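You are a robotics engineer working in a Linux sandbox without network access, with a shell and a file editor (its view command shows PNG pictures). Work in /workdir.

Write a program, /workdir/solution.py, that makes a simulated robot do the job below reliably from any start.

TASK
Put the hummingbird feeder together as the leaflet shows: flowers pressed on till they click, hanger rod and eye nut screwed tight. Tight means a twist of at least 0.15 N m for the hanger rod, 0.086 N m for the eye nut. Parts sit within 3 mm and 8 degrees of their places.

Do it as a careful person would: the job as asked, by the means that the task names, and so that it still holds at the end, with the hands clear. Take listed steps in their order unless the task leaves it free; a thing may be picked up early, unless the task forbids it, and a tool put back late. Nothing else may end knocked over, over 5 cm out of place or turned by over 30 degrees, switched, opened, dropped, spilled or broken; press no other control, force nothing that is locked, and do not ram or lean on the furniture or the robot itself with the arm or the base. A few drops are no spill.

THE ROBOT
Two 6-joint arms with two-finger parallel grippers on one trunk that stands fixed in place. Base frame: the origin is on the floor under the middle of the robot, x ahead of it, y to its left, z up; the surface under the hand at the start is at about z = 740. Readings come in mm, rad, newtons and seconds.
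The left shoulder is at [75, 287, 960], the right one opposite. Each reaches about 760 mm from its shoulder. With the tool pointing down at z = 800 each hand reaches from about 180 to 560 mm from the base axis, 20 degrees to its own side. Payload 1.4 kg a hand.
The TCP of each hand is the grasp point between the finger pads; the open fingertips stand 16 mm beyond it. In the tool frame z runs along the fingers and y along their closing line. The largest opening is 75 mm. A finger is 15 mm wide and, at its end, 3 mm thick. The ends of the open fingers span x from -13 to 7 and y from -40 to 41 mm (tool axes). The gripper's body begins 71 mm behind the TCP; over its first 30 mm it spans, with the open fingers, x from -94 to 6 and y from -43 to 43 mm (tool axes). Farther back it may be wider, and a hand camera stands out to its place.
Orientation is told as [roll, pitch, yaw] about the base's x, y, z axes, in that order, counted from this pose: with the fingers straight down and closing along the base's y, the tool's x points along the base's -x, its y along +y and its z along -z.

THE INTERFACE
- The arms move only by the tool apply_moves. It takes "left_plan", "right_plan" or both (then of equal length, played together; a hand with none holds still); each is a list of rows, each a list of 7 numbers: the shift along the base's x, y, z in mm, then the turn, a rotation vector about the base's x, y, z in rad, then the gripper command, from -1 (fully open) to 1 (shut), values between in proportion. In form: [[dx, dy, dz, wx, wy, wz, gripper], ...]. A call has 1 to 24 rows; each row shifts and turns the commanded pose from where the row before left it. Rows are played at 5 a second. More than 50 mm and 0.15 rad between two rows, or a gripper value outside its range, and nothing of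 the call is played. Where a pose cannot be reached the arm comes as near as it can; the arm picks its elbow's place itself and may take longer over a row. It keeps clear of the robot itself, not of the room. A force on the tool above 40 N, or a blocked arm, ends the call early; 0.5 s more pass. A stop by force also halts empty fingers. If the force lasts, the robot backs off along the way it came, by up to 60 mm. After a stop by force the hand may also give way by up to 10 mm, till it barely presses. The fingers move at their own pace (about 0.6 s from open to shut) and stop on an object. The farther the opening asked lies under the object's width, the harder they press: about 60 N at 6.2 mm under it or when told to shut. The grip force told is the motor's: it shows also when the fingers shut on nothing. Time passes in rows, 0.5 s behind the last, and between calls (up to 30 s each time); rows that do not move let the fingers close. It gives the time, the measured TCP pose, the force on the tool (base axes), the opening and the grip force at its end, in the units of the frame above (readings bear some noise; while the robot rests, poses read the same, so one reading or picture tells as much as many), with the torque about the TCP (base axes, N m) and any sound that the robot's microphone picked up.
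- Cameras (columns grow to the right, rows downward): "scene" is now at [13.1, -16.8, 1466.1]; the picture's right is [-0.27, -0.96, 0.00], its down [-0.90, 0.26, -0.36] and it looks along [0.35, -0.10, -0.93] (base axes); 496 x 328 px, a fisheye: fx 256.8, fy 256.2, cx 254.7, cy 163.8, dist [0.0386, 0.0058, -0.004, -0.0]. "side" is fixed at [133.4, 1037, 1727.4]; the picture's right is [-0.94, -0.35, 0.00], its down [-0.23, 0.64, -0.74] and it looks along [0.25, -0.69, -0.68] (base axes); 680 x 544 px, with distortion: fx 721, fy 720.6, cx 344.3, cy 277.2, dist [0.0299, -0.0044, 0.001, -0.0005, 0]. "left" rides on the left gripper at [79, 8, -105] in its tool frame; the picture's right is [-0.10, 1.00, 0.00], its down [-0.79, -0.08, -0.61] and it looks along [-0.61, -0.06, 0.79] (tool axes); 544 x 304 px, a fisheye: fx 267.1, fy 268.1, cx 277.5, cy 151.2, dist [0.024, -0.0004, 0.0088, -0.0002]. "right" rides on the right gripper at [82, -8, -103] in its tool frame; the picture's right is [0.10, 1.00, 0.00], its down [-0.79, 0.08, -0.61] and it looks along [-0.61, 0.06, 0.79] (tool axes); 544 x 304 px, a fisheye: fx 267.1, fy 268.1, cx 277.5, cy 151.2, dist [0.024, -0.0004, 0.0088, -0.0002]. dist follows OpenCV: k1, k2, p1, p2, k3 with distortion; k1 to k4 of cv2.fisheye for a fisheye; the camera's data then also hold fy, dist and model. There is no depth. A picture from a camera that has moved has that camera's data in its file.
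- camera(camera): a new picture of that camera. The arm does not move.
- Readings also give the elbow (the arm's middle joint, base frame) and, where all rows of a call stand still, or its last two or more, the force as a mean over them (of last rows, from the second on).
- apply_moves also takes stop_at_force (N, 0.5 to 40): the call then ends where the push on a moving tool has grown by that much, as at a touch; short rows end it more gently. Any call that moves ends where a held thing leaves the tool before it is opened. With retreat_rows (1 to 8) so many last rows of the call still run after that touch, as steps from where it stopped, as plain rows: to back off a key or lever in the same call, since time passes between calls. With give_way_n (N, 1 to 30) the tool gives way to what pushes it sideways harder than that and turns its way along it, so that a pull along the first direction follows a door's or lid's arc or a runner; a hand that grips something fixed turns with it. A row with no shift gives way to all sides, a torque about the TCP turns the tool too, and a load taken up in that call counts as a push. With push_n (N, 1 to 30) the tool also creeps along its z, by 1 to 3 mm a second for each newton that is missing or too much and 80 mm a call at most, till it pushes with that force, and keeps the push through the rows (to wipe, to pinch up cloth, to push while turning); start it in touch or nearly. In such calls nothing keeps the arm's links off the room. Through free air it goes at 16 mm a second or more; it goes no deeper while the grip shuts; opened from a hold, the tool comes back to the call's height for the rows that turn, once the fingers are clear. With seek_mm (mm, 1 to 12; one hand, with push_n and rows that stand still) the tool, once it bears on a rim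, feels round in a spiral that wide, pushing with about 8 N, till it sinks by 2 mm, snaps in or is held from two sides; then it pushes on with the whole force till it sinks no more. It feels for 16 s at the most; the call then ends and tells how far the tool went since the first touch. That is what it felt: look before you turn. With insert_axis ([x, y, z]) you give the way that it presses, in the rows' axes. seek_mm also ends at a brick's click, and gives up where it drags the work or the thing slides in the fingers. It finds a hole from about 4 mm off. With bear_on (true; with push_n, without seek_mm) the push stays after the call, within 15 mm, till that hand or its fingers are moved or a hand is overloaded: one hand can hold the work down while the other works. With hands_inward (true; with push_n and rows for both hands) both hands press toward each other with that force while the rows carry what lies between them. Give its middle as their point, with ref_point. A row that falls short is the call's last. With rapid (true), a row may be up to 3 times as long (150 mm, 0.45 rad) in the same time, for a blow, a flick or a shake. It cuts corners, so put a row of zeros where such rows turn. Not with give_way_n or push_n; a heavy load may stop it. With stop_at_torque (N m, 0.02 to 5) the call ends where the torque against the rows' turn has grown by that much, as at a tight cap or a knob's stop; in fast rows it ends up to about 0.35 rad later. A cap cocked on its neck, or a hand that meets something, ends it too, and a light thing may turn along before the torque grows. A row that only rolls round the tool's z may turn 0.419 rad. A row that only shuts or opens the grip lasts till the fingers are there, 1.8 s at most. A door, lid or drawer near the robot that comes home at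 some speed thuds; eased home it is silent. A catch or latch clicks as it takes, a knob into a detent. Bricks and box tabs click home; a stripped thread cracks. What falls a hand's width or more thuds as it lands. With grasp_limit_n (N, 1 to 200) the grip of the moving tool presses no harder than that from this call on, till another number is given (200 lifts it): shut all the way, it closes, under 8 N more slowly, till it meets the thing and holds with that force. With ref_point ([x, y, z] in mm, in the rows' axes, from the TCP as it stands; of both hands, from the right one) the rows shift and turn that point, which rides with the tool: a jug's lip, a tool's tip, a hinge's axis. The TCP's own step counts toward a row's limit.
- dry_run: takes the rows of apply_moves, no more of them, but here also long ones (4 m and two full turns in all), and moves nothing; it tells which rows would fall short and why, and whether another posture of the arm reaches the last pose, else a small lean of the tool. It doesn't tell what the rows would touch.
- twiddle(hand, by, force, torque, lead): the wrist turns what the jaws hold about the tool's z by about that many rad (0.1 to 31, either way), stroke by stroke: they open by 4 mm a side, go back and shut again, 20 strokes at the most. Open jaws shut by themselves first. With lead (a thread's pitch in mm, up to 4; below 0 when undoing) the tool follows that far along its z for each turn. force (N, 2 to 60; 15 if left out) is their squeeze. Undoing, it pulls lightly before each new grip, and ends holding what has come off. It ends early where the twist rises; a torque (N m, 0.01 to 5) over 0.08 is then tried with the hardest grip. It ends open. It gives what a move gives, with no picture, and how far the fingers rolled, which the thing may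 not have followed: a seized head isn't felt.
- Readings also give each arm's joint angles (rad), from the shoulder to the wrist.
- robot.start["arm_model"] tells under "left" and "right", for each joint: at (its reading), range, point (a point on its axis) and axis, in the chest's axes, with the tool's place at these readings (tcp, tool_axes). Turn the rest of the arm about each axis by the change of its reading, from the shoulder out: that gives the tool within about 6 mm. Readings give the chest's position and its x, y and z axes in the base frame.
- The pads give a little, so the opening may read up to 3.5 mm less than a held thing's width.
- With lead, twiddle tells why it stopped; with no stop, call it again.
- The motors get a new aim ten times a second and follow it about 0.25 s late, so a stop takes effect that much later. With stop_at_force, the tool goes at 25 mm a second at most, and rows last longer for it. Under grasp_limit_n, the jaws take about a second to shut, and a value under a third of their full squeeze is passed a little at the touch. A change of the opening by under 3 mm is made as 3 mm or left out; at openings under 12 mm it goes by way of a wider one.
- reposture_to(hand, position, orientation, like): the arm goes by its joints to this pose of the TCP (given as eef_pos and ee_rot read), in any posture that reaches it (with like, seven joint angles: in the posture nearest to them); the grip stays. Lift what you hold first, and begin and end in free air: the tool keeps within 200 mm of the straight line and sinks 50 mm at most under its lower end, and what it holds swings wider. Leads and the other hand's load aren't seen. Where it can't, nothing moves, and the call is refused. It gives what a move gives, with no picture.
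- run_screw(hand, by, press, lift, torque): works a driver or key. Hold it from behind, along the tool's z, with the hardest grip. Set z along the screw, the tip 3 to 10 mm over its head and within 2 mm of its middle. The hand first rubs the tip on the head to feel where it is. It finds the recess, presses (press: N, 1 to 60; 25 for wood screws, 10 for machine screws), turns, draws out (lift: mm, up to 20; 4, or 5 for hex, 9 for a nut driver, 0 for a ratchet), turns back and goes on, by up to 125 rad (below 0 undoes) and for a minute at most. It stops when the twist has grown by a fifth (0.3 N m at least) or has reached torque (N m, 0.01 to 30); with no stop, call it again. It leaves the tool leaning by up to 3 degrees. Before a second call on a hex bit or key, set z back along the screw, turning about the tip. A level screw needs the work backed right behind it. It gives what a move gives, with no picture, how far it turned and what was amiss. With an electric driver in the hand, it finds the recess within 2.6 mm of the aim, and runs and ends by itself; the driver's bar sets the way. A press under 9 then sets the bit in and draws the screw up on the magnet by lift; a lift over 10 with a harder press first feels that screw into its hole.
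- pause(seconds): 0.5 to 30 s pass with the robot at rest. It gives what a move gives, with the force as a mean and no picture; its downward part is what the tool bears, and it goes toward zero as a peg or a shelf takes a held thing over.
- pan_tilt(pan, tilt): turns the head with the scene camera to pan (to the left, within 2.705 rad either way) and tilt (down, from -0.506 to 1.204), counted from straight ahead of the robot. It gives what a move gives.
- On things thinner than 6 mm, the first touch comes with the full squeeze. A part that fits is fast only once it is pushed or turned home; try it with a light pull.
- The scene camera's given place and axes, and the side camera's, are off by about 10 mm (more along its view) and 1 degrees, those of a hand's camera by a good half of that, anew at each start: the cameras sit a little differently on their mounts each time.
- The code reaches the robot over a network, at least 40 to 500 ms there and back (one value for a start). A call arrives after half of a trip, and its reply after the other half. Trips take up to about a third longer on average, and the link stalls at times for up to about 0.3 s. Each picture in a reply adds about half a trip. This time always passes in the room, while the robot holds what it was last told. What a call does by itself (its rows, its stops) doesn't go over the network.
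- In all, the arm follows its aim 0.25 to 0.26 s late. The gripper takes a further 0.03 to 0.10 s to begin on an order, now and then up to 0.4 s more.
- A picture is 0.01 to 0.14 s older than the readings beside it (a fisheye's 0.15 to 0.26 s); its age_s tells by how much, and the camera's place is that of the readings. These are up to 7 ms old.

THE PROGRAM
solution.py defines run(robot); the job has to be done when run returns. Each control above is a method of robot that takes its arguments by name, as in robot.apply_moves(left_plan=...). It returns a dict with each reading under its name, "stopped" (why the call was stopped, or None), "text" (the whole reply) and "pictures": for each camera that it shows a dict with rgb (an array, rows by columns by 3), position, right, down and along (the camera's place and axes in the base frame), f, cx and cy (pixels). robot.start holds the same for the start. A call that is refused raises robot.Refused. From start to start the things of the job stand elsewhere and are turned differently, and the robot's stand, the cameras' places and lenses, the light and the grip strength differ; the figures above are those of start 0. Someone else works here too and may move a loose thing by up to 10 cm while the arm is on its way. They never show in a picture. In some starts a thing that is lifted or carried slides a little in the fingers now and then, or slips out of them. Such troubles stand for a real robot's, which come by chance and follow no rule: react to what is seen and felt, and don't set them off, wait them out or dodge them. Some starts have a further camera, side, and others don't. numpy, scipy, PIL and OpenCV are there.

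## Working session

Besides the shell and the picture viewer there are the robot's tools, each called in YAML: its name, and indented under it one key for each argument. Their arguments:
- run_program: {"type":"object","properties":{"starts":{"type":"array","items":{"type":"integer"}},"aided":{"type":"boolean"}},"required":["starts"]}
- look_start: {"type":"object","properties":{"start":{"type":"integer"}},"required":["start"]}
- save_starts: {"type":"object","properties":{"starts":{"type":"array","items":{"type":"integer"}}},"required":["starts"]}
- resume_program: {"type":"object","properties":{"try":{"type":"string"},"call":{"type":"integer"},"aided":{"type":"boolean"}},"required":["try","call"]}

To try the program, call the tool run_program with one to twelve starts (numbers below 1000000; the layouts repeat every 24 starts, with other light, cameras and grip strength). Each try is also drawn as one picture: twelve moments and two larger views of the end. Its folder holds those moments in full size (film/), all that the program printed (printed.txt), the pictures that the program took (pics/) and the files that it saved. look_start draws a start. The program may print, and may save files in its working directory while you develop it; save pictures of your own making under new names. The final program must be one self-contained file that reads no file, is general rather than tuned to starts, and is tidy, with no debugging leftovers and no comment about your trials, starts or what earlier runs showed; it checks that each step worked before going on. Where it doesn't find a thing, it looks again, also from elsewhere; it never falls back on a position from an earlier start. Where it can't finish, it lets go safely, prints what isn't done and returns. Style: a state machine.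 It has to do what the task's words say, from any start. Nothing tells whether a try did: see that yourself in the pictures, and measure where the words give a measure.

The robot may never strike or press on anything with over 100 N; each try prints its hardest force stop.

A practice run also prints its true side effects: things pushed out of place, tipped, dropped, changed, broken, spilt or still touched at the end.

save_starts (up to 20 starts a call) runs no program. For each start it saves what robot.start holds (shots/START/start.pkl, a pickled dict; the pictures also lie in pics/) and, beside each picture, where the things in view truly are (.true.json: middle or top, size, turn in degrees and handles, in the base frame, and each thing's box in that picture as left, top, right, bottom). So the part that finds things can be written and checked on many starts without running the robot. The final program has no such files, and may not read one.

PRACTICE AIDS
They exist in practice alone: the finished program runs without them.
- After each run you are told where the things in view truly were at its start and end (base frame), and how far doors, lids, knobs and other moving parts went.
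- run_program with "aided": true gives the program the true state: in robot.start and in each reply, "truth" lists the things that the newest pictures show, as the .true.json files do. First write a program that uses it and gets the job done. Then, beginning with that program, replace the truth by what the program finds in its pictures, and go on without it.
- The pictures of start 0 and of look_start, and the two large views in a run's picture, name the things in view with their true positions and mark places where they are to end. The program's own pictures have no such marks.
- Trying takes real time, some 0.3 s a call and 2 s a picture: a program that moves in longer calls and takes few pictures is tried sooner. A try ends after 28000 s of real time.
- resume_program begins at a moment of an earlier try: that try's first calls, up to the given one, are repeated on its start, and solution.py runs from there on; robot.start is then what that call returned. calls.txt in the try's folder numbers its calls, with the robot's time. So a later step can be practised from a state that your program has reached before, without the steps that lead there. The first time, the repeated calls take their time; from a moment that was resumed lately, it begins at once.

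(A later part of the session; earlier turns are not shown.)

```bash
cd /workdir; cat src/p5_sight.py src/p6_room.py
```

```text
# ---------------------------------------------------------------- finding and following the parts

GRID = 4.0
PLANE = np.stack(np.meshgrid(np.arange(-120, 1000, GRID), np.arange(-880, 880, GRID), indexing="ij"), -1)
RESTING = np.array([1, 1, 0, 0, 0, 0])
FIRM = np.array([0, 0, 0.1, 0.002, 0.002, 0])
SPIN = np.array([0, 0, 0, 0, 0, 1])
SLIDE = np.array([2, 0.3, 3, 0.02, 0.1, 0.03])
GOOD_FIT = 0.5


def table_map(view, camera, image, height):
    """An image seen from straight above, for what lies at this height over the table; 0 where it is hidden."""
    uv = view.project(act(inv(camera), np.dstack([PLANE, np.full(PLANE.shape[:2], TABLE_Z + height)])))
    return sample(image, uv) * view.shows(uv)


def mean_over(image, mask):
    return cv2.filter2D(np.float32(image), -1, np.float32(mask) / mask.sum(), borderType=cv2.BORDER_CONSTANT)


def offsets(extent):
    steps = np.arange(-int(extent / GRID), int(extent / GRID) + 1) * GRID
    return np.stack(np.meshgrid(steps, steps, indexing="ij"), -1)


def band(inner, outer):
    distance = np.linalg.norm(offsets(outer), axis=-1)
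    return (distance >= inner) & (distance <= outer)


class Sight:
    """Turns pictures into knowledge of the world."""

    def __init__(self, world):
        self.world = world
        self.disproved = []
        self.table_colour = dict.fromkeys(("scene", *SIDES), np.log([103.0, 148.0, 147.0]))

    def view(self, name, picture, opening=None):
        view = View(picture, self.table_colour[name])
        view.name, self.table_colour[name] = name, view.table_colour
        if name not in SIDES:
            view.told = pose(np.array([picture[axis] for axis in ("right", "down", "along")]).T, picture["position"])
            self.world.P[World.HEAD, World.HEAD] += np.diag([1.0] * 3 + [0.002 ** 2] * 3)
        elif opening is not None:
            hide_hand(view, inv(self.world.chains[name].mount()), opening)
        return view

    def locate_camera(self, view, opening):
        """Finds the camera's place on the hand from the empty fingers."""
        world, side = self.world, view.name
        still = np.zeros((6, len(world.P)))
        mount = world.chains[side].mount(), world.rows(world.mount_slot(side), np.eye(6))
        T, H = world.relative(mount, (pose(), still))
        fit = Fit(view, lambda now: finger_outline(view, now, opening), T, H @ world.P @ H.T)
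        if fit.score > GOOD_FIT:
            world.absorb(H, fit.info, fit.pull)
        return fit.score > GOOD_FIT

    def around(self, camera, body, T):
        """The solids of the other parts that may overlap this one in the picture."""
        centre, solids = act(T, body.kind.middle), []
        for other in self.world.known():
            M = inv(camera) @ self.world.pose(other)
            middle = act(M, other.kind.middle)
            room = body.kind.span / norm(centre) + other.kind.span / norm(middle)
            if other is not body and norm(unit(middle) - unit(centre)) < 1.3 * room:
                solids += placed(other.shape(norm(middle) < 330), M)
        return solids

    def fit(self, view, camera, body, T, covariance):
        distance = norm(act(T, body.kind.middle))
        spacing = max(2 * distance / view.focal[0], body.kind.radius / 14)
        shape, others = body.shape(distance < 330 or body.kind is not FLOWER), self.around(camera, body, T)
        return Fit(view, lambda now: outline(view, shape, now, others, spacing), T, covariance)

    def observe(self, view, body, doubt=None):
        """Fits a part near where it is expected, with this further doubt, and learns from it if it is there.

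        Returns True if it is, False if it is plainly not, and None if the picture can't tell.
        """
        world = self.world
        camera = world.camera_frame(view)
        T, H = world.relative(camera, world.body_frame(body))
        further = np.zeros((6, 6)) if doubt is None else H @ doubt
        fit = self.fit(view, camera[0], body, T, H @ world.P @ H.T + further @ further.T)
        distance = norm(act(T, body.kind.middle))
        plain = distance < 330 and fit.count > 25
        if fit.score < GOOD_FIT or fit.surprise > 5.5:
            return False if plain else None
        world.absorb_fit(H, fit, doubt)
        body.sure |= plain
        if body.kind.period and not body.turn_known and distance < (230 if body.kind is FLOWER else 380):
            self.find_turn(view, body)
        return True

    def find_turn(self, view, body):
        """Tries all turns of a part's spokes, pegs or petals against the picture."""
        kind, camera = body.kind, self.world.camera_frame(view)[0]
        T = inv(camera) @ self.world.pose(body)
        pixel = norm(T[:3, 3]) / view.focal[0]
        count = int(kind.period * 0.75 * kind.radius / (1.6 * pixel)) + 3
        details = [lathe for lathe in kind.full if norm(lathe.T[:2, 3]) > 1]
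        others = self.around(camera, body, T) + placed([lathe for lathe in kind.full if lathe not in details], T)
        scores = np.zeros(count)
        for k in range(count):
            turned = T @ pose(rot_z(kind.period * k / count))
            line = outline(view, details, turned, others, 2.5 * pixel)
            if len(line.points) > 15:
                offset, clear = find_edges(view, line, view.project(act(turned, line.points)), 1.6)
                scores[k] = np.mean(clear * np.exp(-0.5 * offset ** 2))
        if scores.max() > max(0.1, 1.6 * np.median(scores)):
            body.T = body.T @ pose(rot_z(kind.period * scores.argmax() / count))
            body.turn_known = True
            self.world.blur(self.world.doubt([body], SPIN * kind.period / count, axes=body.T[:3, :3]))
            self.observe(view, body)

    def track(self, view, first=()):
        """Follows the given parts and the others that are near enough; returns those that were seen."""
        world = self.world
        eye = inv(world.camera_frame(view)[0])
        sizes = {}
        for body in world.known():
            middle = act(eye @ world.pose(body), body.kind.middle)
            size = view.focal[0] * body.kind.span / norm(middle)
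            inside = (abs(view.project(middle) - view.size / 2) < view.size / 2 + size).all()
            if inside and (body in first or not body.buried and (size > 11 or view.name not in SIDES)):
                sizes[body] = size * (1 + body.sure) * (1 + 2 * (body in first))
        return [body for body in sorted(sizes, key=sizes.get, reverse=True) if self.follow(view, body)]

    def follow(self, view, body):
        """Finds a part again though it may have slid in the fingers or been pushed; a loose one may get lost."""
        world = self.world
        if body.hand:
            return self.observe(view, body, world.doubt([body], SLIDE, pivot=np.zeros(3)))
        group = [other for other in world.known() if other.fitted] if body.fitted else [body]
        lying = abs(body.T[2, 2]) < 0.5
        if lying and not body.sure and norm(world.camera_frame(view)[0][:3, 3] - body.T[:3, 3]) < 300:
            body.lost = True
            self.search(view, [body])
            body.lost = False
        for spread in (1.0, 9.0):
            seen = self.observe(view, body, world.doubt(group, spread * (RESTING + 0.03 * SPIN * lying)))
            if seen is not False:
                return seen
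        if not body.fitted:
            body.lost = True
            if not body.sure:
                self.disproved.append(act(body.T, body.kind.middle)[:2])
        return False

    def seeds(self, view, camera, body):
        """Places on the table, within the arms' reach, that have this part's colour and size."""
        kind = body.kind
        height = 12 if kind.radius < 30 else min(20, 0.6 * kind.height)
        own, wood, ground = (table_map(view, camera, image, height) for image in (
            view.colour[kind.colour], view.colour[WOOD], view.colour[TABLE] + view.glare * (kind.colour != WHITE)))
        patch = band(66, 96) if kind is RING else band(0, 0.9 * min(kind.radius, 13 if kind is NUT else 99))
        rim = band(1.2 * kind.radius + 4, 1.2 * kind.radius + 24)
        match = (mean_over(own, patch) - 0.6 * mean_over(own, rim)) * (mean_over(ground + wood, rim) > 0.35)
        if kind.colour in (YELLOW, BRASS):
            on_wood = mean_over(wood, band(12, 24))
            match *= (on_wood > 0.25) if body.socketed else (on_wood < 0.25) & (mean_over(wood, patch) < 0.12)
        match *= np.hypot(PLANE[..., 0] - 60, abs(PLANE[..., 1]) - 300) < 840
        peaks = (match > 0.12) & (match == cv2.dilate(match, np.uint8(band(0, max(22, kind.radius)))))
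        return PLANE[peaks][np.argsort(-match[peaks])[:10]]

    def guess(self, view, camera, body, spot, rest, turn):
        """The score and pose of a part if it lies in this way at about this spot."""
        kind, eye = body.kind, inv(camera)
        tilt, height = kind.rests[rest]
        R = rot_z(turn) @ rot_x(tilt)
        core = R @ UP * 12
        T = eye @ pose(R, [spot[0] - core[0], spot[1] - core[1], TABLE_Z + height + 5 * body.socketed])
        H = self.world.camera_frame(view)[1][2]
        G = both(eye[:3, :3]) @ lever(-core) * [5, 5, 0.5 + math.sqrt(H @ self.world.P @ H), 0.01, 0.01, 0.2]
        fit = self.fit(view, camera, body, T, G @ G.T)
        T = nudged(T, fit.step)
        covered, brightness = overlap(view, body.shape(), T, self.around(camera, body, T), kind)
        score = (fit.score * min(1, fit.count / 14) + covered) / 2
        if kind is FLOWER:
            score *= np.clip(1.15 + 2 * brightness, 0.55, 1)
        seen = camera @ T
        R = rot_z(rotvec(seen[:3, :3] @ R.T)[2]) @ R
        return score, pose(R, [*seen[:2, 3], TABLE_Z + height + 5 * body.socketed]), rest

    def options(self, view, camera, body, any_rest):
        """The likely poses of a lost part in the picture, each with its score."""
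        kind = body.kind
        body.turn_known = kind is NUT
        ways = [(rest, k * PI / 6) for rest in (range(len(kind.rests)) if any_rest else [body.rest])
                for k in range(12 if abs(math.sin(kind.rests[rest][0])) > 0.5 else 6 if kind is NUT else 1)]
        for spot in self.seeds(view, camera, body):
            near = norm(camera[:3, 3] - [*spot, TABLE_Z]) < 380
            if not self.taken(camera, spot, kind) and (near or all(norm(spot - s) > 25 for s in self.disproved)):
                score, T, rest = max((self.guess(view, camera, body, spot, *way) for way in ways), key=lambda g: g[0])
                if score > (0.6 if kind is GUARD else 0.5 if near or kind.colour != BRASS else 0.33):
                    yield score, T, rest, kind

    def search(self, view, bodies, any_rest=False):
        """Looks all over the picture for lost parts, the least mistakable first; returns those that were found."""
        found = []
        for kinds in ((DISH,), (RING, COVER, GUARD, MOAT), (ROD,), (FLOWER, NUT)):
            camera = self.world.camera_frame(view)[0]
            wanted = {body.kind: body for body in bodies if body.kind in kinds}.values()
            options = [option for body in wanted for option in self.options(view, camera, body, any_rest)]
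            for _, T, rest, kind in sorted(options, key=lambda option: -option[0]):
                body = next((b for b in bodies if b.kind is kind and b.lost), None)
                if body and not self.taken(camera, act(T, kind.middle)[:2], kind):
                    self.adopt(view, body, T, rest)
                    found.append(body)
        return found

    def adopt(self, view, body, T, rest):
        world = self.world
        world.place(body, T, 25 * RESTING + FIRM)
        body.rest, body.sure, body.turn_known = rest, False, body.kind is NUT
        if abs(T[2, 2]) < 0.5 or body.kind is NUT:
            world.blur(world.doubt([body], [0, 0, 0.3, 0.01, 0.01, 0.2]))
            world.blur(world.doubt([body], 0.1 * SPIN, axes=T[:3, :3]))
        seen, H = world.relative(world.camera_frame(view), world.body_frame(body))
        world.require(skew(unit(seen[:3, 3])) @ H[:3], np.zeros(3), norm(seen[:3, 3]) / view.focal[0])
        self.observe(view, body)

    def taken(self, camera, spot, kind):
        """Whether a known part stands at this spot or covers it in the picture."""
        sight_line = np.linspace([*spot, TABLE_Z + 12], camera[:3, 3], 200)
        for other in self.world.known():
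            T = self.world.pose(other)
            gap = norm(act(T, other.kind.middle)[:2] - spot)
            if not other.hand and gap < max(22, 0.8 * min(kind.radius, other.kind.radius) + 0.5 * other.kind.radius):
                return True
            if other.kind.colour in (kind.colour, BRASS) and other.kind.distance(act(inv(T), sight_line)).min() < 4:
                return True
        return False


# ---------------------------------------------------------------- what stands in the way

LEAFLET_SLOPE = 1.1
ROOMY = 12.0


def hand_spheres(side, opening):
    """Spheres (x, y, z, radius) that cover the hand, in the tool's frame."""
    spheres = []
    for z in (16.4, 12, 7, 1, -6, -14, -24, -34, -45, -58):
        back = np.interp(-z, [-16.6, -3.6, 71], [-3.9, -15.3, -83.4])
        thickness = np.interp(-z, [-16, 11.6, 43], [2.8, 7.2, 19.3])
        spheres += [[x, sign * (opening / 2 + y), z, 0] for x in np.linspace(back, 7.3, int((7.3 - back) / (8 - z / 5)) + 2)
                    for y in (0, thickness) for sign in (-1, 1)]
    spheres += [[x, y, -86, 15] for x in np.linspace(-79, -9, 5) for y in np.linspace(-28, 28, 4)]
    spheres += [[x, y, z, 3] for x in (-94, -44, 6) for y in (-43, 0, 43) for z in (-71, -101)]
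    beside = 8 * SIDES[side]
    return np.array(spheres + [[-44, 0, -125, 45], [-44, 0, -170, 45], [10, 0, -120, 25], [45, 0, -125, 20],
                               [84, beside, -132, 22], [79, beside, -105, 8]], float)


def forearm_points(side, q):
    """Points along the forearm and wrist for a stack of joint angles."""
    pitch = q[:, 1] + q[:, 2] - PI / 2
    elbow = 20 + 41j + 264j * np.exp(-1j * q[:, 1])
    wrist = elbow + (245 + 60j) * np.exp(-1j * pitch)
    points = np.c_[np.linspace(elbow, wrist, 6, axis=1), wrist - 40j * np.exp(-1j * (pitch + q[:, 3] - PI / 2))]
    swing = -SIDES[side] * q[:, :1]
    return arm_base(side) + np.stack([points.real * np.cos(swing), points.real * np.sin(swing), points.imag], -1)


def box_distance(points, low, high):
    outside = np.maximum(np.subtract(low, points), points - high)
    return np.linalg.norm(np.maximum(outside, 0), axis=-1) + np.minimum(outside.max(-1), 0)


class Room:
    """The table, the leaflet and the rod's block as the head has seen them, and the clearance from all things."""

    def __init__(self, world, views):
        self.world = world
        cameras = [world.camera_frame(view)[0] for view in views]

        def merged(image, height=0):
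            total, count = (sum(table_map(view, camera, pick(view), height) for view, camera in zip(views, cameras))
                            for pick in (image, lambda view: 1 - view.blind))
            return total / np.maximum(count, 1e-3)

        table = merged(lambda view: view.colour[TABLE])
        self.inset = self.find_table(table)
        self.leaflet = self.find_leaflet(merged(lambda view: view.colour[WHITE]) - table)
        self.block = self.find_block(merged(lambda view: view.colour[WOOD], 13))

    @staticmethod
    def find_table(table):
        """A map of how far each place lies inside the table's edge."""
        patches = cv2.morphologyEx(np.uint8(table > 0.5), cv2.MORPH_OPEN, np.uint8(band(0, 20)))
        contour = max(cv2.findContours(patches, cv2.RETR_EXTERNAL, cv2.CHAIN_APPROX_SIMPLE)[0], key=cv2.contourArea)
        top = cv2.fillConvexPoly(np.zeros_like(patches), cv2.convexHull(contour), 1)
        return GRID * cv2.distanceTransform(top, cv2.DIST_L2, 3)

    @staticmethod
    def find_leaflet(paper):
        """The pose of the middle of the leaflet's lower edge, with x pointing behind it."""
        best = -np.inf, None
        for turn in np.arange(-1.2, 1.21, 0.03):
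            depth, along = np.moveaxis(offsets(270) @ rot_z(turn)[:2, :2], -1, 0)
            patches = ((abs(depth - 18) < 16) & (abs(along) < 208), (abs(depth + 18) < 16) & (abs(along) < 208),
                       (abs(depth - 12) < 12) & (abs(abs(along) - 240) < 22))
            mask = sum(weight * patch / patch.sum() for weight, patch in zip((1, -0.6, -0.4), patches))
            match = cv2.filter2D(np.float32(paper), -1, np.float32(mask), borderType=cv2.BORDER_CONSTANT)
            match *= np.linalg.norm(PLANE, axis=-1) > 450
            if match.max() > best[0]:
                best = match.max(), pose(rot_z(turn), [*PLANE.reshape(-1, 2)[match.argmax()], TABLE_Z])
        return best[1]

    def find_block(self, wood):
        """The pose of the block in which the rod stands."""
        rod = next((body for body in self.world.known() if body.socketed), None)
        if rod is None:
            return None
        reach = PLANE - rod.T[:2, 3]
        weight = (wood > 0.5) & (abs(np.linalg.norm(reach, axis=-1) - 60) < 28)
        way = rot_z(azimuth(reach[weight].sum(0)))
        return pose(way, [*(rod.T[:2, 3] + 30 * way[:2, 0]), TABLE_Z])

    def inside_table(self, spots):
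        return sample(self.inset, (np.asarray(spots) - PLANE[0, 0])[..., ::-1] / GRID)

    def furniture_gap(self, points):
        """How far points lie outside the margins round the leaflet, the block and the robot's own stand."""
        x, y, z = np.moveaxis(act(inv(self.leaflet), points), -1, 0)
        face = z * math.cos(LEAFLET_SLOPE) - x * math.sin(LEAFLET_SLOPE)
        gap = np.minimum(np.max([face, abs(y) - 212, z - 270, x - 200], 0) - 8,
                         box_distance(points, [-100, -435, 0], [172, 435, 862]) - 8)
        if self.block is not None:
            gap = np.minimum(gap, box_distance(act(inv(self.block), points), [-55, -25, 0], [55, 25, 13]) - 2)
        return gap

    def gap(self, points, radii, ignore=()):
        """For each row of spheres, how far they stay outside the margins round the furniture and the parts."""
        gaps = (self.furniture_gap(points) - radii).min(-1)
        for body in self.world.bodies:
            if (body.sure or not body.lost) and not body.hand and body not in ignore:
                local = act(inv(body.T), points)
                near = (np.linalg.norm(local - body.kind.middle, axis=-1) - radii).min(-1) < body.kind.span + 45
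                margin = 2 if body.sure else 8
                gaps[near] = np.minimum(gaps[near], (body.kind.distance(local[near]) - radii).min(-1) - margin)
        return gaps

    def clearance(self, side, tools, opening, load=None, ignore=(), over_table=False):
        """The least gap of the hand, the arm and the load for each of a stack of tool poses."""
        spheres = hand_spheres(side, opening)
        if load is not None:
            spheres = np.vstack([spheres, np.pad(act(load.T, load.kind.cloud()), ((0, 0), (0, 1)))])
        points = spheres[:, :3] @ tools[:, :3, :3].transpose(0, 2, 1) + tools[:, None, :3, 3]
        links = forearm_points(side, np.nan_to_num(self.world.chains[side].joints(tools, exact=False)))
        points, radii = np.hstack([points, links]), np.r_[spheres[:, 3], np.full(links.shape[1], 45)]
        gaps = self.gap(points, radii, ignore)
        return np.minimum(gaps, (points[..., 2] - radii).min(-1) - TABLE_Z) if over_table else gaps

    def route(self, side, goal, opening, load=None):
        """Joint angles by which the arm gets to the goal, keeping low where that is clear."""
        chain, best = self.world.chains[side], None
        for rise, radius in itertools.product((0, 800, 840, 880, 930, 980, 1040), (800, 480, 330)):
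            ends = [self.raised(side, q, rise, radius) for q in (chain.q, goal)]
            path = np.array([chain.q, *ends, goal])
            legs = [np.linspace(a, b, int(abs(b - a).max() / 0.06) + 2)[1:] for a, b in zip(path, path[1:])]
            tools = np.array([chain.tool(q, exact=False) for q in np.vstack(legs)])
            gaps = self.clearance(side, tools, opening, load, over_table=True)
            steps = np.linalg.norm(np.diff(tools[:, :3, 3], axis=0, prepend=tools[:1, :3, 3]), axis=1) + 2
            crowding = steps @ np.maximum(2 * ROOMY - gaps, 0) ** 2 / 40
            cost = steps.sum() + crowding + 500 * max(0, min(3, gaps[0], gaps[-1]) - gaps.min())
            if best is None or cost < best[0]:
                best = cost, path[1:], gaps.min() - min(0, gaps[0], gaps[-1])
            if crowding < 25 and cost == best[0]:
                break
        if best[2] < -3:
            raise Trouble(f"the {side} arm finds no clear way")
        return best[1]

    def raised(self, side, q, height, radius):
        """The joint angles with the tool lifted to at least this height and drawn in to at most this radius."""
        T = forward(side, q)[0]
        out = (T[:3, 3] - arm_base(side)) * [1, 1, 0]
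        for further in range(0, 200, 25):
            inward = unit(out) * (max(0, norm(out) - radius) + further)
            lifted = inverse(side, shifted(T, UP * max(0, height - T[2, 3]) - inward))
            if slack(lifted) > -1e-3:
                return lifted
        return q
```

```bash
cd /workdir; cat src/p7_arm.py src/p8_plan.py
```

```text
# ---------------------------------------------------------------- moving the arms

TRAIL = np.array([5, 22, 17, 11, 11, 11]) * 1e-3      # how far friction lets each joint trail its command
SCATTER = np.array([1.5, 3, 4, 3, 1.8, 2]) * 1e-3
STIFFNESS = np.array([80, 80, 80, 10, 10, 10]) * 1e3  # N mm / rad
SUBSETS = [np.flatnonzero(bits) for bits in itertools.product((0, 1), repeat=6)][1:]
FULL_OPENING = 75.0


class Arm:
    """Commands one soft arm so that its joints, rather than its commands, end where they are wanted."""

    def __init__(self, rig, side):
        self.rig, self.side, self.chain = rig, side, rig.world.chains[side]
        self.trail = np.array([-TRAIL, TRAIL])
        self.way = np.zeros(6)
        self.span = FULL_OPENING
        self.squeeze = None
        self.sync(self.q, exact=False)

    @property
    def q(self):
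        return self.chain.q

    @property
    def opening(self):
        return self.rig.reading[self.side + "_gripper_width"]

    def tool(self):
        return self.chain.tool()

    def sync(self, aim, exact):
        self.aim, self.command, self.synced = aim.copy(), forward(self.side, aim)[0], exact

    def reposture(self, q):
        """Goes to these joint angles by the robot's own means, after which the command is known exactly."""
        T = forward(self.side, q)[0]
        R = T[:3, :3] @ DOWN
        angles = [math.atan2(R[2, 1], R[2, 2]), -math.asin(R[2, 0]), azimuth(R[:, 0])]
        reply = self.rig.call("reposture_to", hand=self.side, position=T[:3, 3].tolist(), orientation=angles,
                              like=np.insert(q, 2, 0).tolist())
        self.sync(self.q if reply["stopped"] else q, exact=not reply["stopped"])

    def strides(self, a, b):
        """The fewest rows, as a fraction, in which the tool gets from one set of joint angles to another."""
        step = forward(self.side, (a + b) / 2)[1] @ (b - a)
        return max(norm(step[:3]) / 46, norm(step[3:]) / 0.14, abs(b - a).max() / 0.16)

    def play(self, aims, **options):
        """Plays joint commands as rows. The robot rounds rows, so they are rounded here and the rest is carried on."""
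        rows = []
        for aim in aims:
            for part in np.linspace(self.aim, aim, int(self.strides(self.aim, aim)) + 2)[1:]:
                step = difference(forward(self.side, part)[0], self.command)
                step = np.r_[step[:3].round(1), step[3:].round(3)]
                self.command, self.aim = nudged(self.command, step), part
                rows.append([*step.tolist(), round(1 - 2 * self.span / FULL_OPENING, 3)])
        for first in range(0, len(rows), 24):
            reply = self.rig.call("apply_moves", **{self.side + "_plan": rows[first:first + 24]}, **options)
            if reply["stopped"]:
                self.sync(self.q, exact=False)
                raise Trouble(f"the {self.side} arm was stopped: {reply['stopped']}")
        return reply

    def set_fingers(self, span, squeeze=None):
        self.span = float(np.clip(span, 0, FULL_OPENING))
        self.play([self.aim] * 4, **({"grasp_limit_n": squeeze} if squeeze else {}))

    def allowance(self, way):
        return self.trail.mean(0) + way * (self.trail[1] - self.trail[0]) / 2

    def learn(self, before, way):
        """Learns the friction from the joints that have just moved in free air."""
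        for j in np.flatnonzero((abs(way) > 0.99) & ((self.q - before) * way > 0.002)):
            end = int(way[j] > 0)
            miss = np.clip(self.aim[j] - self.q[j] - self.trail[end, j], -0.012, 0.012)
            self.trail[end, j] += 0.6 * miss
            self.trail[1 - end, j] += 0.3 * miss
        half = np.clip((self.trail[1] - self.trail[0]) / 2, 0.6 * TRAIL, 1.6 * TRAIL)
        self.trail = np.clip(self.trail.mean(0), -0.03, 0.03) + np.outer([-1, 1], half)

    def follow(self, goals, pace=0.7, force=None, free=True):
        """Goes through these joint angles, easing in and out, and pushes with the given force on top."""
        points = np.array([self.q, *goals])
        marks = np.cumsum([0] + [self.strides(a, b) + 1e-6 for a, b in zip(points, points[1:])])
        calls = int(marks[-1] / pace / 18) + 1
        speeds = np.minimum(1, (np.arange(int(marks[-1] / calls / pace) + 4) + 1) / 3)
        speeds *= np.minimum(1, np.arange(len(speeds), 0, -1) ** 1.3 / 6)
        for call in range(calls):
            before = last = self.q
            aims = []
            for mark in (call + np.cumsum(speeds) / speeds.sum()) * marks[-1] / calls:
                goal = np.array([np.interp(mark, marks, column) for column in points.T])
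                self.way = np.clip(self.way + (goal - last) / 0.002, -1, 1)
                aims.append(goal + self.allowance(self.way) + self.effort(goal, force))
                last = goal
            self.play(aims + aims[-1:])
            if free and force is None:
                self.learn(before, self.way)

    def effort(self, q, force):
        """The joint commands, beyond q, with which the TCP pushes with this force."""
        return 0 if force is None else forward(self.side, q)[1][:3].T @ force / STIFFNESS

    def line(self, T, stride=12.0):
        """Joint angles along the straight way from the tool's pose to T."""
        start = self.tool()
        step = difference(T, start)
        count = int(max(norm(step[:3]) / stride, norm(step[3:]) / 0.08)) + 1
        goals = np.array([self.chain.joints(nudged(start, step * (k + 1) / count)) for k in range(count)])
        if slack(goals).min() < -0.02:
            raise Trouble(f"the {self.side} arm can't reach along a straight line")
        return np.clip(goals, Q_LOW, Q_HIGH)

    def glide(self, T, pace=0.25, **options):
        self.follow(self.line(T), pace, **options)

    def trim(self, error, point, tolerance):
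        """Takes out a small error in the pose of a point on the tool, with as few joints as will do it."""
        T, J = forward(self.side, self.q)
        J = np.linalg.solve(tolerance, lever(point - self.tool()[:3, 3]) @ J)
        error, best = np.linalg.solve(tolerance, error), None
        for joints in SUBSETS:
            A = J[:, joints]
            turn = np.linalg.solve(A.T @ A + 20 * np.eye(len(joints)), A.T @ error)
            cost = norm(error - A @ turn) ** 2 + norm(A * SCATTER[joints]) ** 2
            if best is None or cost < best[0]:
                best = cost, joints, turn
        _, joints, turn = best
        before, change = self.q, np.zeros(6)
        change[joints] = turn
        self.way = np.sign(change)
        aim = before + change + self.allowance(self.way)
        self.play([aim + self.way * np.clip(0.006 - abs(change) / 2, 0, 1), aim, aim])
        self.learn(before, self.way)
        stuck = (self.q - before) * self.way < 0.0008
        self.trail += 0.0015 * np.array([np.minimum(self.way, 0), np.maximum(self.way, 0)]) * stuck

    def settle(self, goal, point, tolerance, tries=6):
        """Trims the tool's pose till a point on it, given in the tool's frame, is as near its goal as asked."""
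        for _ in range(tries):
            at = self.tool() @ pose(t=point)
            error = difference(goal @ pose(t=point), at)
            if abs(np.linalg.solve(tolerance, error)).max() < 1:
                break
            self.trim(error, at[:3, 3], tolerance)

    def dip_way(self, point):
        """How a point on the tool moves, for each mm that it sinks, when only the shoulder turns."""
        T, J = forward(self.side, self.q + self.chain.offsets(self.q))
        way = lever(T[:3, :3] @ point)[:3] @ J[:, 1]
        return way / -way[2], -1 / way[2]

    def dip(self, point, depth):
        """Lowers the hand by the shoulder alone, so that friction keeps the other joints just where they are."""
        self.way = np.array([0, 1.0, 0, 0, 0, 0])
        start = self.q + self.allowance(self.way)
        end = start + self.way * depth * self.dip_way(point)[1]
        self.play([*np.linspace(start, end, int(depth / 1.5) + 2), end])


class Rig:
    """The robot, with all that it has learnt from its readings and pictures."""

    def __init__(self, robot):
        self.robot, self.reading = robot, robot.start
        self.world = World(robot.start)
        self.sight = Sight(self.world)
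        self.arms = {side: Arm(self, side) for side in SIDES}

    def call(self, control, **arguments):
        self.reading = getattr(self.robot, control)(**arguments)
        for side in SIDES:
            self.world.follow(side, joints_read(side, self.reading))
        return self.reading

    def picture(self, name, masked=True):
        picture = self.robot.camera(camera=name)["pictures"][name]
        return self.sight.view(name, picture, self.arms[name].opening if masked and name in SIDES else None)


# ---------------------------------------------------------------- choosing grasps and places

AROUND = np.arange(36) * PI / 18
SITE_RADIUS = 96.0


def stacked(R, t):
    T = np.zeros((len(R), 4, 4))
    T[:, :3, :3], T[:, :3, 3], T[:, 3, 3] = R, t, 1
    return T


def turns(about, angles):
    return np.array([about(angle) for angle in angles])


def strain(q):
    """How awkward joint angles are; infinite where they can't be had."""
    room = slack(q)
    cost = 0.25 * q[..., 5] ** 2 + 0.6 * (q[..., 4] - PI / 2) ** 2 + 30 * np.maximum(0.25 - room, 0) ** 2
    return np.where(room > 0, cost, np.inf)


def cheapest(costs, further, limit=600):
    """The index with the least sum of its cost and its further cost, which is reckoned only as far as needed."""
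    order = np.argsort(costs)[:min(limit, np.isfinite(costs).sum())]
    best, least = None, np.inf
    for first in range(0, len(order), 40):
        batch = order[first:first + 40]
        if costs[batch[0]] >= least:
            break
        totals = costs[batch] + further(batch)
        if totals.min() < least:
            best, least = batch[totals.argmin()], totals.min()
    return best, least


def tightness(gaps):
    return np.where(gaps > 0, 2 * np.maximum(1 - gaps / ROOMY, 0) ** 2, np.inf)


def way_out(R):
    """The direction in which a tool of this orientation leaves a part on the table."""
    return unit(UP - R[..., 2])


def rest_up(kind, rest, R):
    """Which way is up, in the tool's frame, when a part that is held with the orientation R lies in this rest."""
    tilt, axis = kind.rests[rest][0], R[..., 2]
    return math.cos(tilt) * axis + math.sin(tilt) * unit(axis * axis[..., 2:] - UP)


def next_rest(body):
    """The rest on the way to standing upright: a part that is upside down is first laid on its side."""
    tilts = [tilt for tilt, _ in body.kind.rests]
    return len(tilts) - 1 if tilts[body.rest] > 3 else 0


class Grasp:
    """A tool orientation at one of a part's holds, which follows the part as more is learnt of its pose."""

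    def __init__(self, side, kind, hold, R, T, opening, cost):
        self.side, self.kind, self.hold, self.R, self.opening, self.cost = side, kind, hold, R, opening, cost
        self.heading = self.heading_at(T)

    def heading_at(self, T):
        if self.hold.closing is not None:
            return azimuth(T[:3, :3] @ self.hold.closing)
        return azimuth(T[:3, 2]) if abs(T[2, 2]) < 0.5 else 0.0

    def tool(self, T):
        R = rot_z(self.heading_at(T) - self.heading) @ self.R
        return pose(R, act(T, self.hold.point) - R @ self.hold.in_tool)

    def hover(self, T):
        """The pose from which the open hand goes straight to the grasp."""
        tool, spheres = self.tool(T), hand_spheres(self.side, self.opening)
        for distance in range(40, 100, 10):
            hover = shifted(tool, distance * way_out(tool[:3, :3]))
            if (self.kind.distance(act(inv(T) @ hover, spheres[:, :3])) - spheres[:, 3]).min() > 16:
                break
        return hover


class Planner:
    def __init__(self, world, room):
        self.world, self.room = world, room
        self.site = None

    def joints(self, side, tools):
        return self.world.chains[side].joints(tools, exact=False)

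    def grasp(self, body, sides, rest=None, T=None, like=None):
        """The best grasp of a part, or None: for fitting it, or else for setting it down in the given rest."""
        T = body.T if T is None else T
        grasps = [self.grasp_at(body, T, side, hold, rest, like) for side in sides for hold in HOLDS[body.kind]
                  if rest is not None or hold.for_fitting]
        return min(filter(None, grasps), key=lambda grasp: grasp.cost, default=None)

    def grasp_at(self, body, T, side, hold, rest, like):
        kind, lying = body.kind, abs(T[2, 2]) < 0.5
        if hold.closing is None and not lying:
            closings, slants, rolls = AROUND, np.zeros(1), np.array([0, -0.25, 0.25, -0.5, 0.5])
        else:
            way = np.cross(T[:3, 2], UP) if hold.closing is None else T[:3, :3] @ hold.closing
            if abs(way[2]) > 0.3:
                return None
            closings, rolls = azimuth(way) + np.array([0, PI]), np.zeros(1)
            slants = np.linspace(-1, 1, 7) * hold.slant if hold.slant and rest == body.rest else np.zeros(1)
        tilts = np.arange(-20, 24) * 0.05
        if rest is None:
            tilts, rolls = np.zeros(1), np.zeros(1)
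        elif len(closings) > 2:
            tilts = np.r_[-0.7, -0.5, -0.3, -0.15, 0:0.7:0.1, 0.7:1.16:0.05]
        grid = np.stack(np.meshgrid(closings, slants, tilts, rolls, indexing="ij"), -1).reshape(-1, 4)
        R = (turns(rot_z, np.add.outer(closings, slants).ravel() - PI / 2)[:, None, None]
             @ turns(rot_y, -tilts)[:, None] @ turns(rot_z, rolls) @ DOWN).reshape(-1, 3, 3)
        tools = stacked(R, act(T, hold.point) - R @ hold.in_tool)
        above = stacked(R, tools[:, :3, 3] + 45 * way_out(R))
        costs = (np.maximum(strain(self.joints(side, tools)), strain(self.joints(side, above)))
                 + 4 * abs(grid[:, 1]) + 3 * grid[:, 2] ** 2 + 12 * abs(grid[:, 3]) + 0.4 * (not hold.for_fitting))
        if like is not None:
            costs += np.minimum(1.5, 3 * np.linalg.norm(R - like.R, axis=(1, 2))) + (hold is not like.hold)
        snug = hold.width + 3 + 16 * hold.slant * (len(slants) > 1)
        opening = snug + 11
        spheres, tight = hand_spheres(side, opening), hand_spheres(side, snug)
        fingertip = spheres[:, 2] > 0

        def over_table(heights):
            heights = heights - spheres[:, 3]
            return np.where(heights[:, fingertip].min(1) > 0.5, heights[:, ~fingertip].min(1) - 2, -1)

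        def further(batch):
            local = inv(T) @ tools[batch]
            own = np.min([(kind.distance(s[:, :3] @ local[:, :3, :3].transpose(0, 2, 1) + local[:, None, :3, 3])
                           - s[:, 3]).min(1) for s in (spheres, tight)], 0)
            gaps = [over_table(R[batch, 2] @ spheres[:, :3].T + tools[batch, 2, 3:] - TABLE_Z)]
            if rest not in (None, body.rest):
                held = local[:, :3, :3].transpose(0, 2, 1)
                up = rest_up(kind, rest, held)
                origin = -np.einsum("nij,nj->ni", held, local[:, :3, 3])
                gaps.append(over_table(up @ spheres[:, :3].T - (up * origin).sum(1)[:, None] + kind.rests[rest][1]))
            gaps += [self.room.clearance(side, poses, opening, ignore=[body])
                     for poses in (tools[batch], (tools[batch] + above[batch]) / 2, above[batch])]
            return np.where(own > 0.4, tightness(np.min(gaps, 0)), np.inf)

        best, cost = cheapest(costs, further)
        return None if best is None else Grasp(side, kind, hold, R[best], T, opening, cost)

    def fitting_turn(self, side, held, places, opening, ignore, screwed=False):
        """The best orientation of the tool for holding a part upright at all these places, or None."""
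        R = turns(rot_z, AROUND) @ turn_onto(DOWN @ held[:3, 2], UP) @ DOWN
        tools = [stacked(R, place - R @ held[:3, 3]) for place in places]
        joints = [self.joints(side, poses) for poses in tools]
        costs = np.max([strain(q) for q in joints], 0)
        if screwed:
            if any((slack(q) > 0).sum() < 21 or np.isnan(q).any() for q in joints):
                return None
            costs = np.where(np.isfinite(costs), abs(SIDES[side] * joints[0][:, 5] - PI / 2), np.inf)
        best, _ = cheapest(costs, lambda batch: tightness(np.min(
            [self.room.clearance(side, poses[batch], opening, ignore=ignore) for poses in tools], 0)))
        return None if best is None else R[best]

    def choose_site(self, dish):
        """Where to build: within reach of both hands, with as little as possible to clear away."""
        spots = np.vstack([dish.T[:2, 3], np.mgrid[290:470:10, -200:201:10].reshape(2, -1).T])
        left, right = (np.linalg.norm(spots - arm_base(side)[:2], axis=1) for side in SIDES)
        costs = (np.maximum(left - 425, 0) / 8 + np.maximum(right - 450, 0) / 20 + (left + right) / 400
                 + np.maximum(110 - self.room.inside_table(spots), 0) / 5 + np.maximum(300 - spots[:, 0], 0) / 20
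                 + 0.8 * (np.arange(len(spots)) > 0))
        costs += np.maximum(60 - self.room.furniture_gap(np.c_[spots, np.full(len(spots), TABLE_Z)]) + SITE_RADIUS / 2, 0) / 10
        for body in self.world.known():
            if body is not dish:
                spare = self.spare(body, spots)
                costs += (spare < 8) * (1 + body.kind.radius / 200) + 0.2 * np.clip(1 - spare / 30, 0, 1)
        self.site = spots[costs.argmin()]

    @staticmethod
    def spare(body, site):
        """By how much a loose part stays clear of the room that building takes."""
        needed = DISH.radius + 4 if body.kind is RING else SITE_RADIUS + (6 if body.kind is COVER else 20)
        return np.linalg.norm(site - act(body.T, body.kind.middle)[:2], axis=-1) - body.kind.radius - needed

    def resting(self, body, up, rest):
        """The tool's pose, but for its heading, when the held part rests on the table with its middle over the origin."""
        R = turn_onto(DOWN @ up, UP) @ DOWN
        middle = R @ act(body.T, body.kind.middle)
        return pose(R, [-middle[0], -middle[1], TABLE_Z + body.kind.rests[rest][1] - (R @ body.T[:3, 3])[2]])

    def berth(self, body, up, rest, opening, taker, spot=None):
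        """A spot and a heading at which to set the held part down, handy for the arm that takes it next."""
        side, kind = body.hand, body.kind
        spots = np.mgrid[210:620:20, -700:701:20].reshape(2, -1).T if spot is None else np.array([spot])
        costs = np.linalg.norm(spots - self.world.pose(body)[:2, 3], axis=1) / 400
        if spot is None:
            extent = kind.radius if rest == 0 else kind.span
            ground = np.c_[spots, np.full(len(spots), TABLE_Z + 8)]
            gaps = [self.room.furniture_gap(ground) - 20, self.room.inside_table(spots) - 20,
                    np.linalg.norm(spots - self.site, axis=1) - SITE_RADIUS - 25]
            gaps += [np.linalg.norm(spots - act(other.T, other.kind.middle)[:2], axis=1) - other.kind.span
                     for other in self.world.bodies if other.T is not None and not other.hand]
            gaps = np.min(gaps, 0) - extent
            reach = np.linalg.norm(spots - arm_base(taker)[:2], axis=1)
            costs += np.where(gaps > 10, 2 * np.maximum(1 - gaps / 70, 0) ** 2, np.inf)
            costs += np.maximum(abs(reach - (430 if rest else 380)) - 60, 0) / 20
        resting = self.resting(body, up, rest)
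        headings = turns(rot_z, AROUND)
        R = np.tile(headings @ resting[:3, :3], (len(spots), 1, 1))
        tools = stacked(R, (np.pad(spots, ((0, 0), (0, 1)))[:, None] + headings @ resting[:3, 3]).reshape(-1, 3))
        above = stacked(R, tools[:, :3, 3] + 50 * way_out(R))
        costs = np.repeat(costs, len(AROUND)) + np.maximum(strain(self.joints(side, tools)), strain(self.joints(side, above)))
        if 1 < kind.rests[rest][0] < 2:
            outward = unit(np.repeat(spots - arm_base(taker)[:2], len(AROUND), 0))
            costs += 2 * (1 + (unit((R @ body.T[:3, 2])[:, :2]) * outward).sum(1))
        best, _ = cheapest(costs, lambda batch: tightness(np.minimum(
            self.room.clearance(side, tools[batch], opening, body), self.room.clearance(side, above[batch], opening))), 2000)
        if best is None:
            raise Trouble(f"no place to set the {kind.name} down")
        return spots[best // len(AROUND)], R[best]
```

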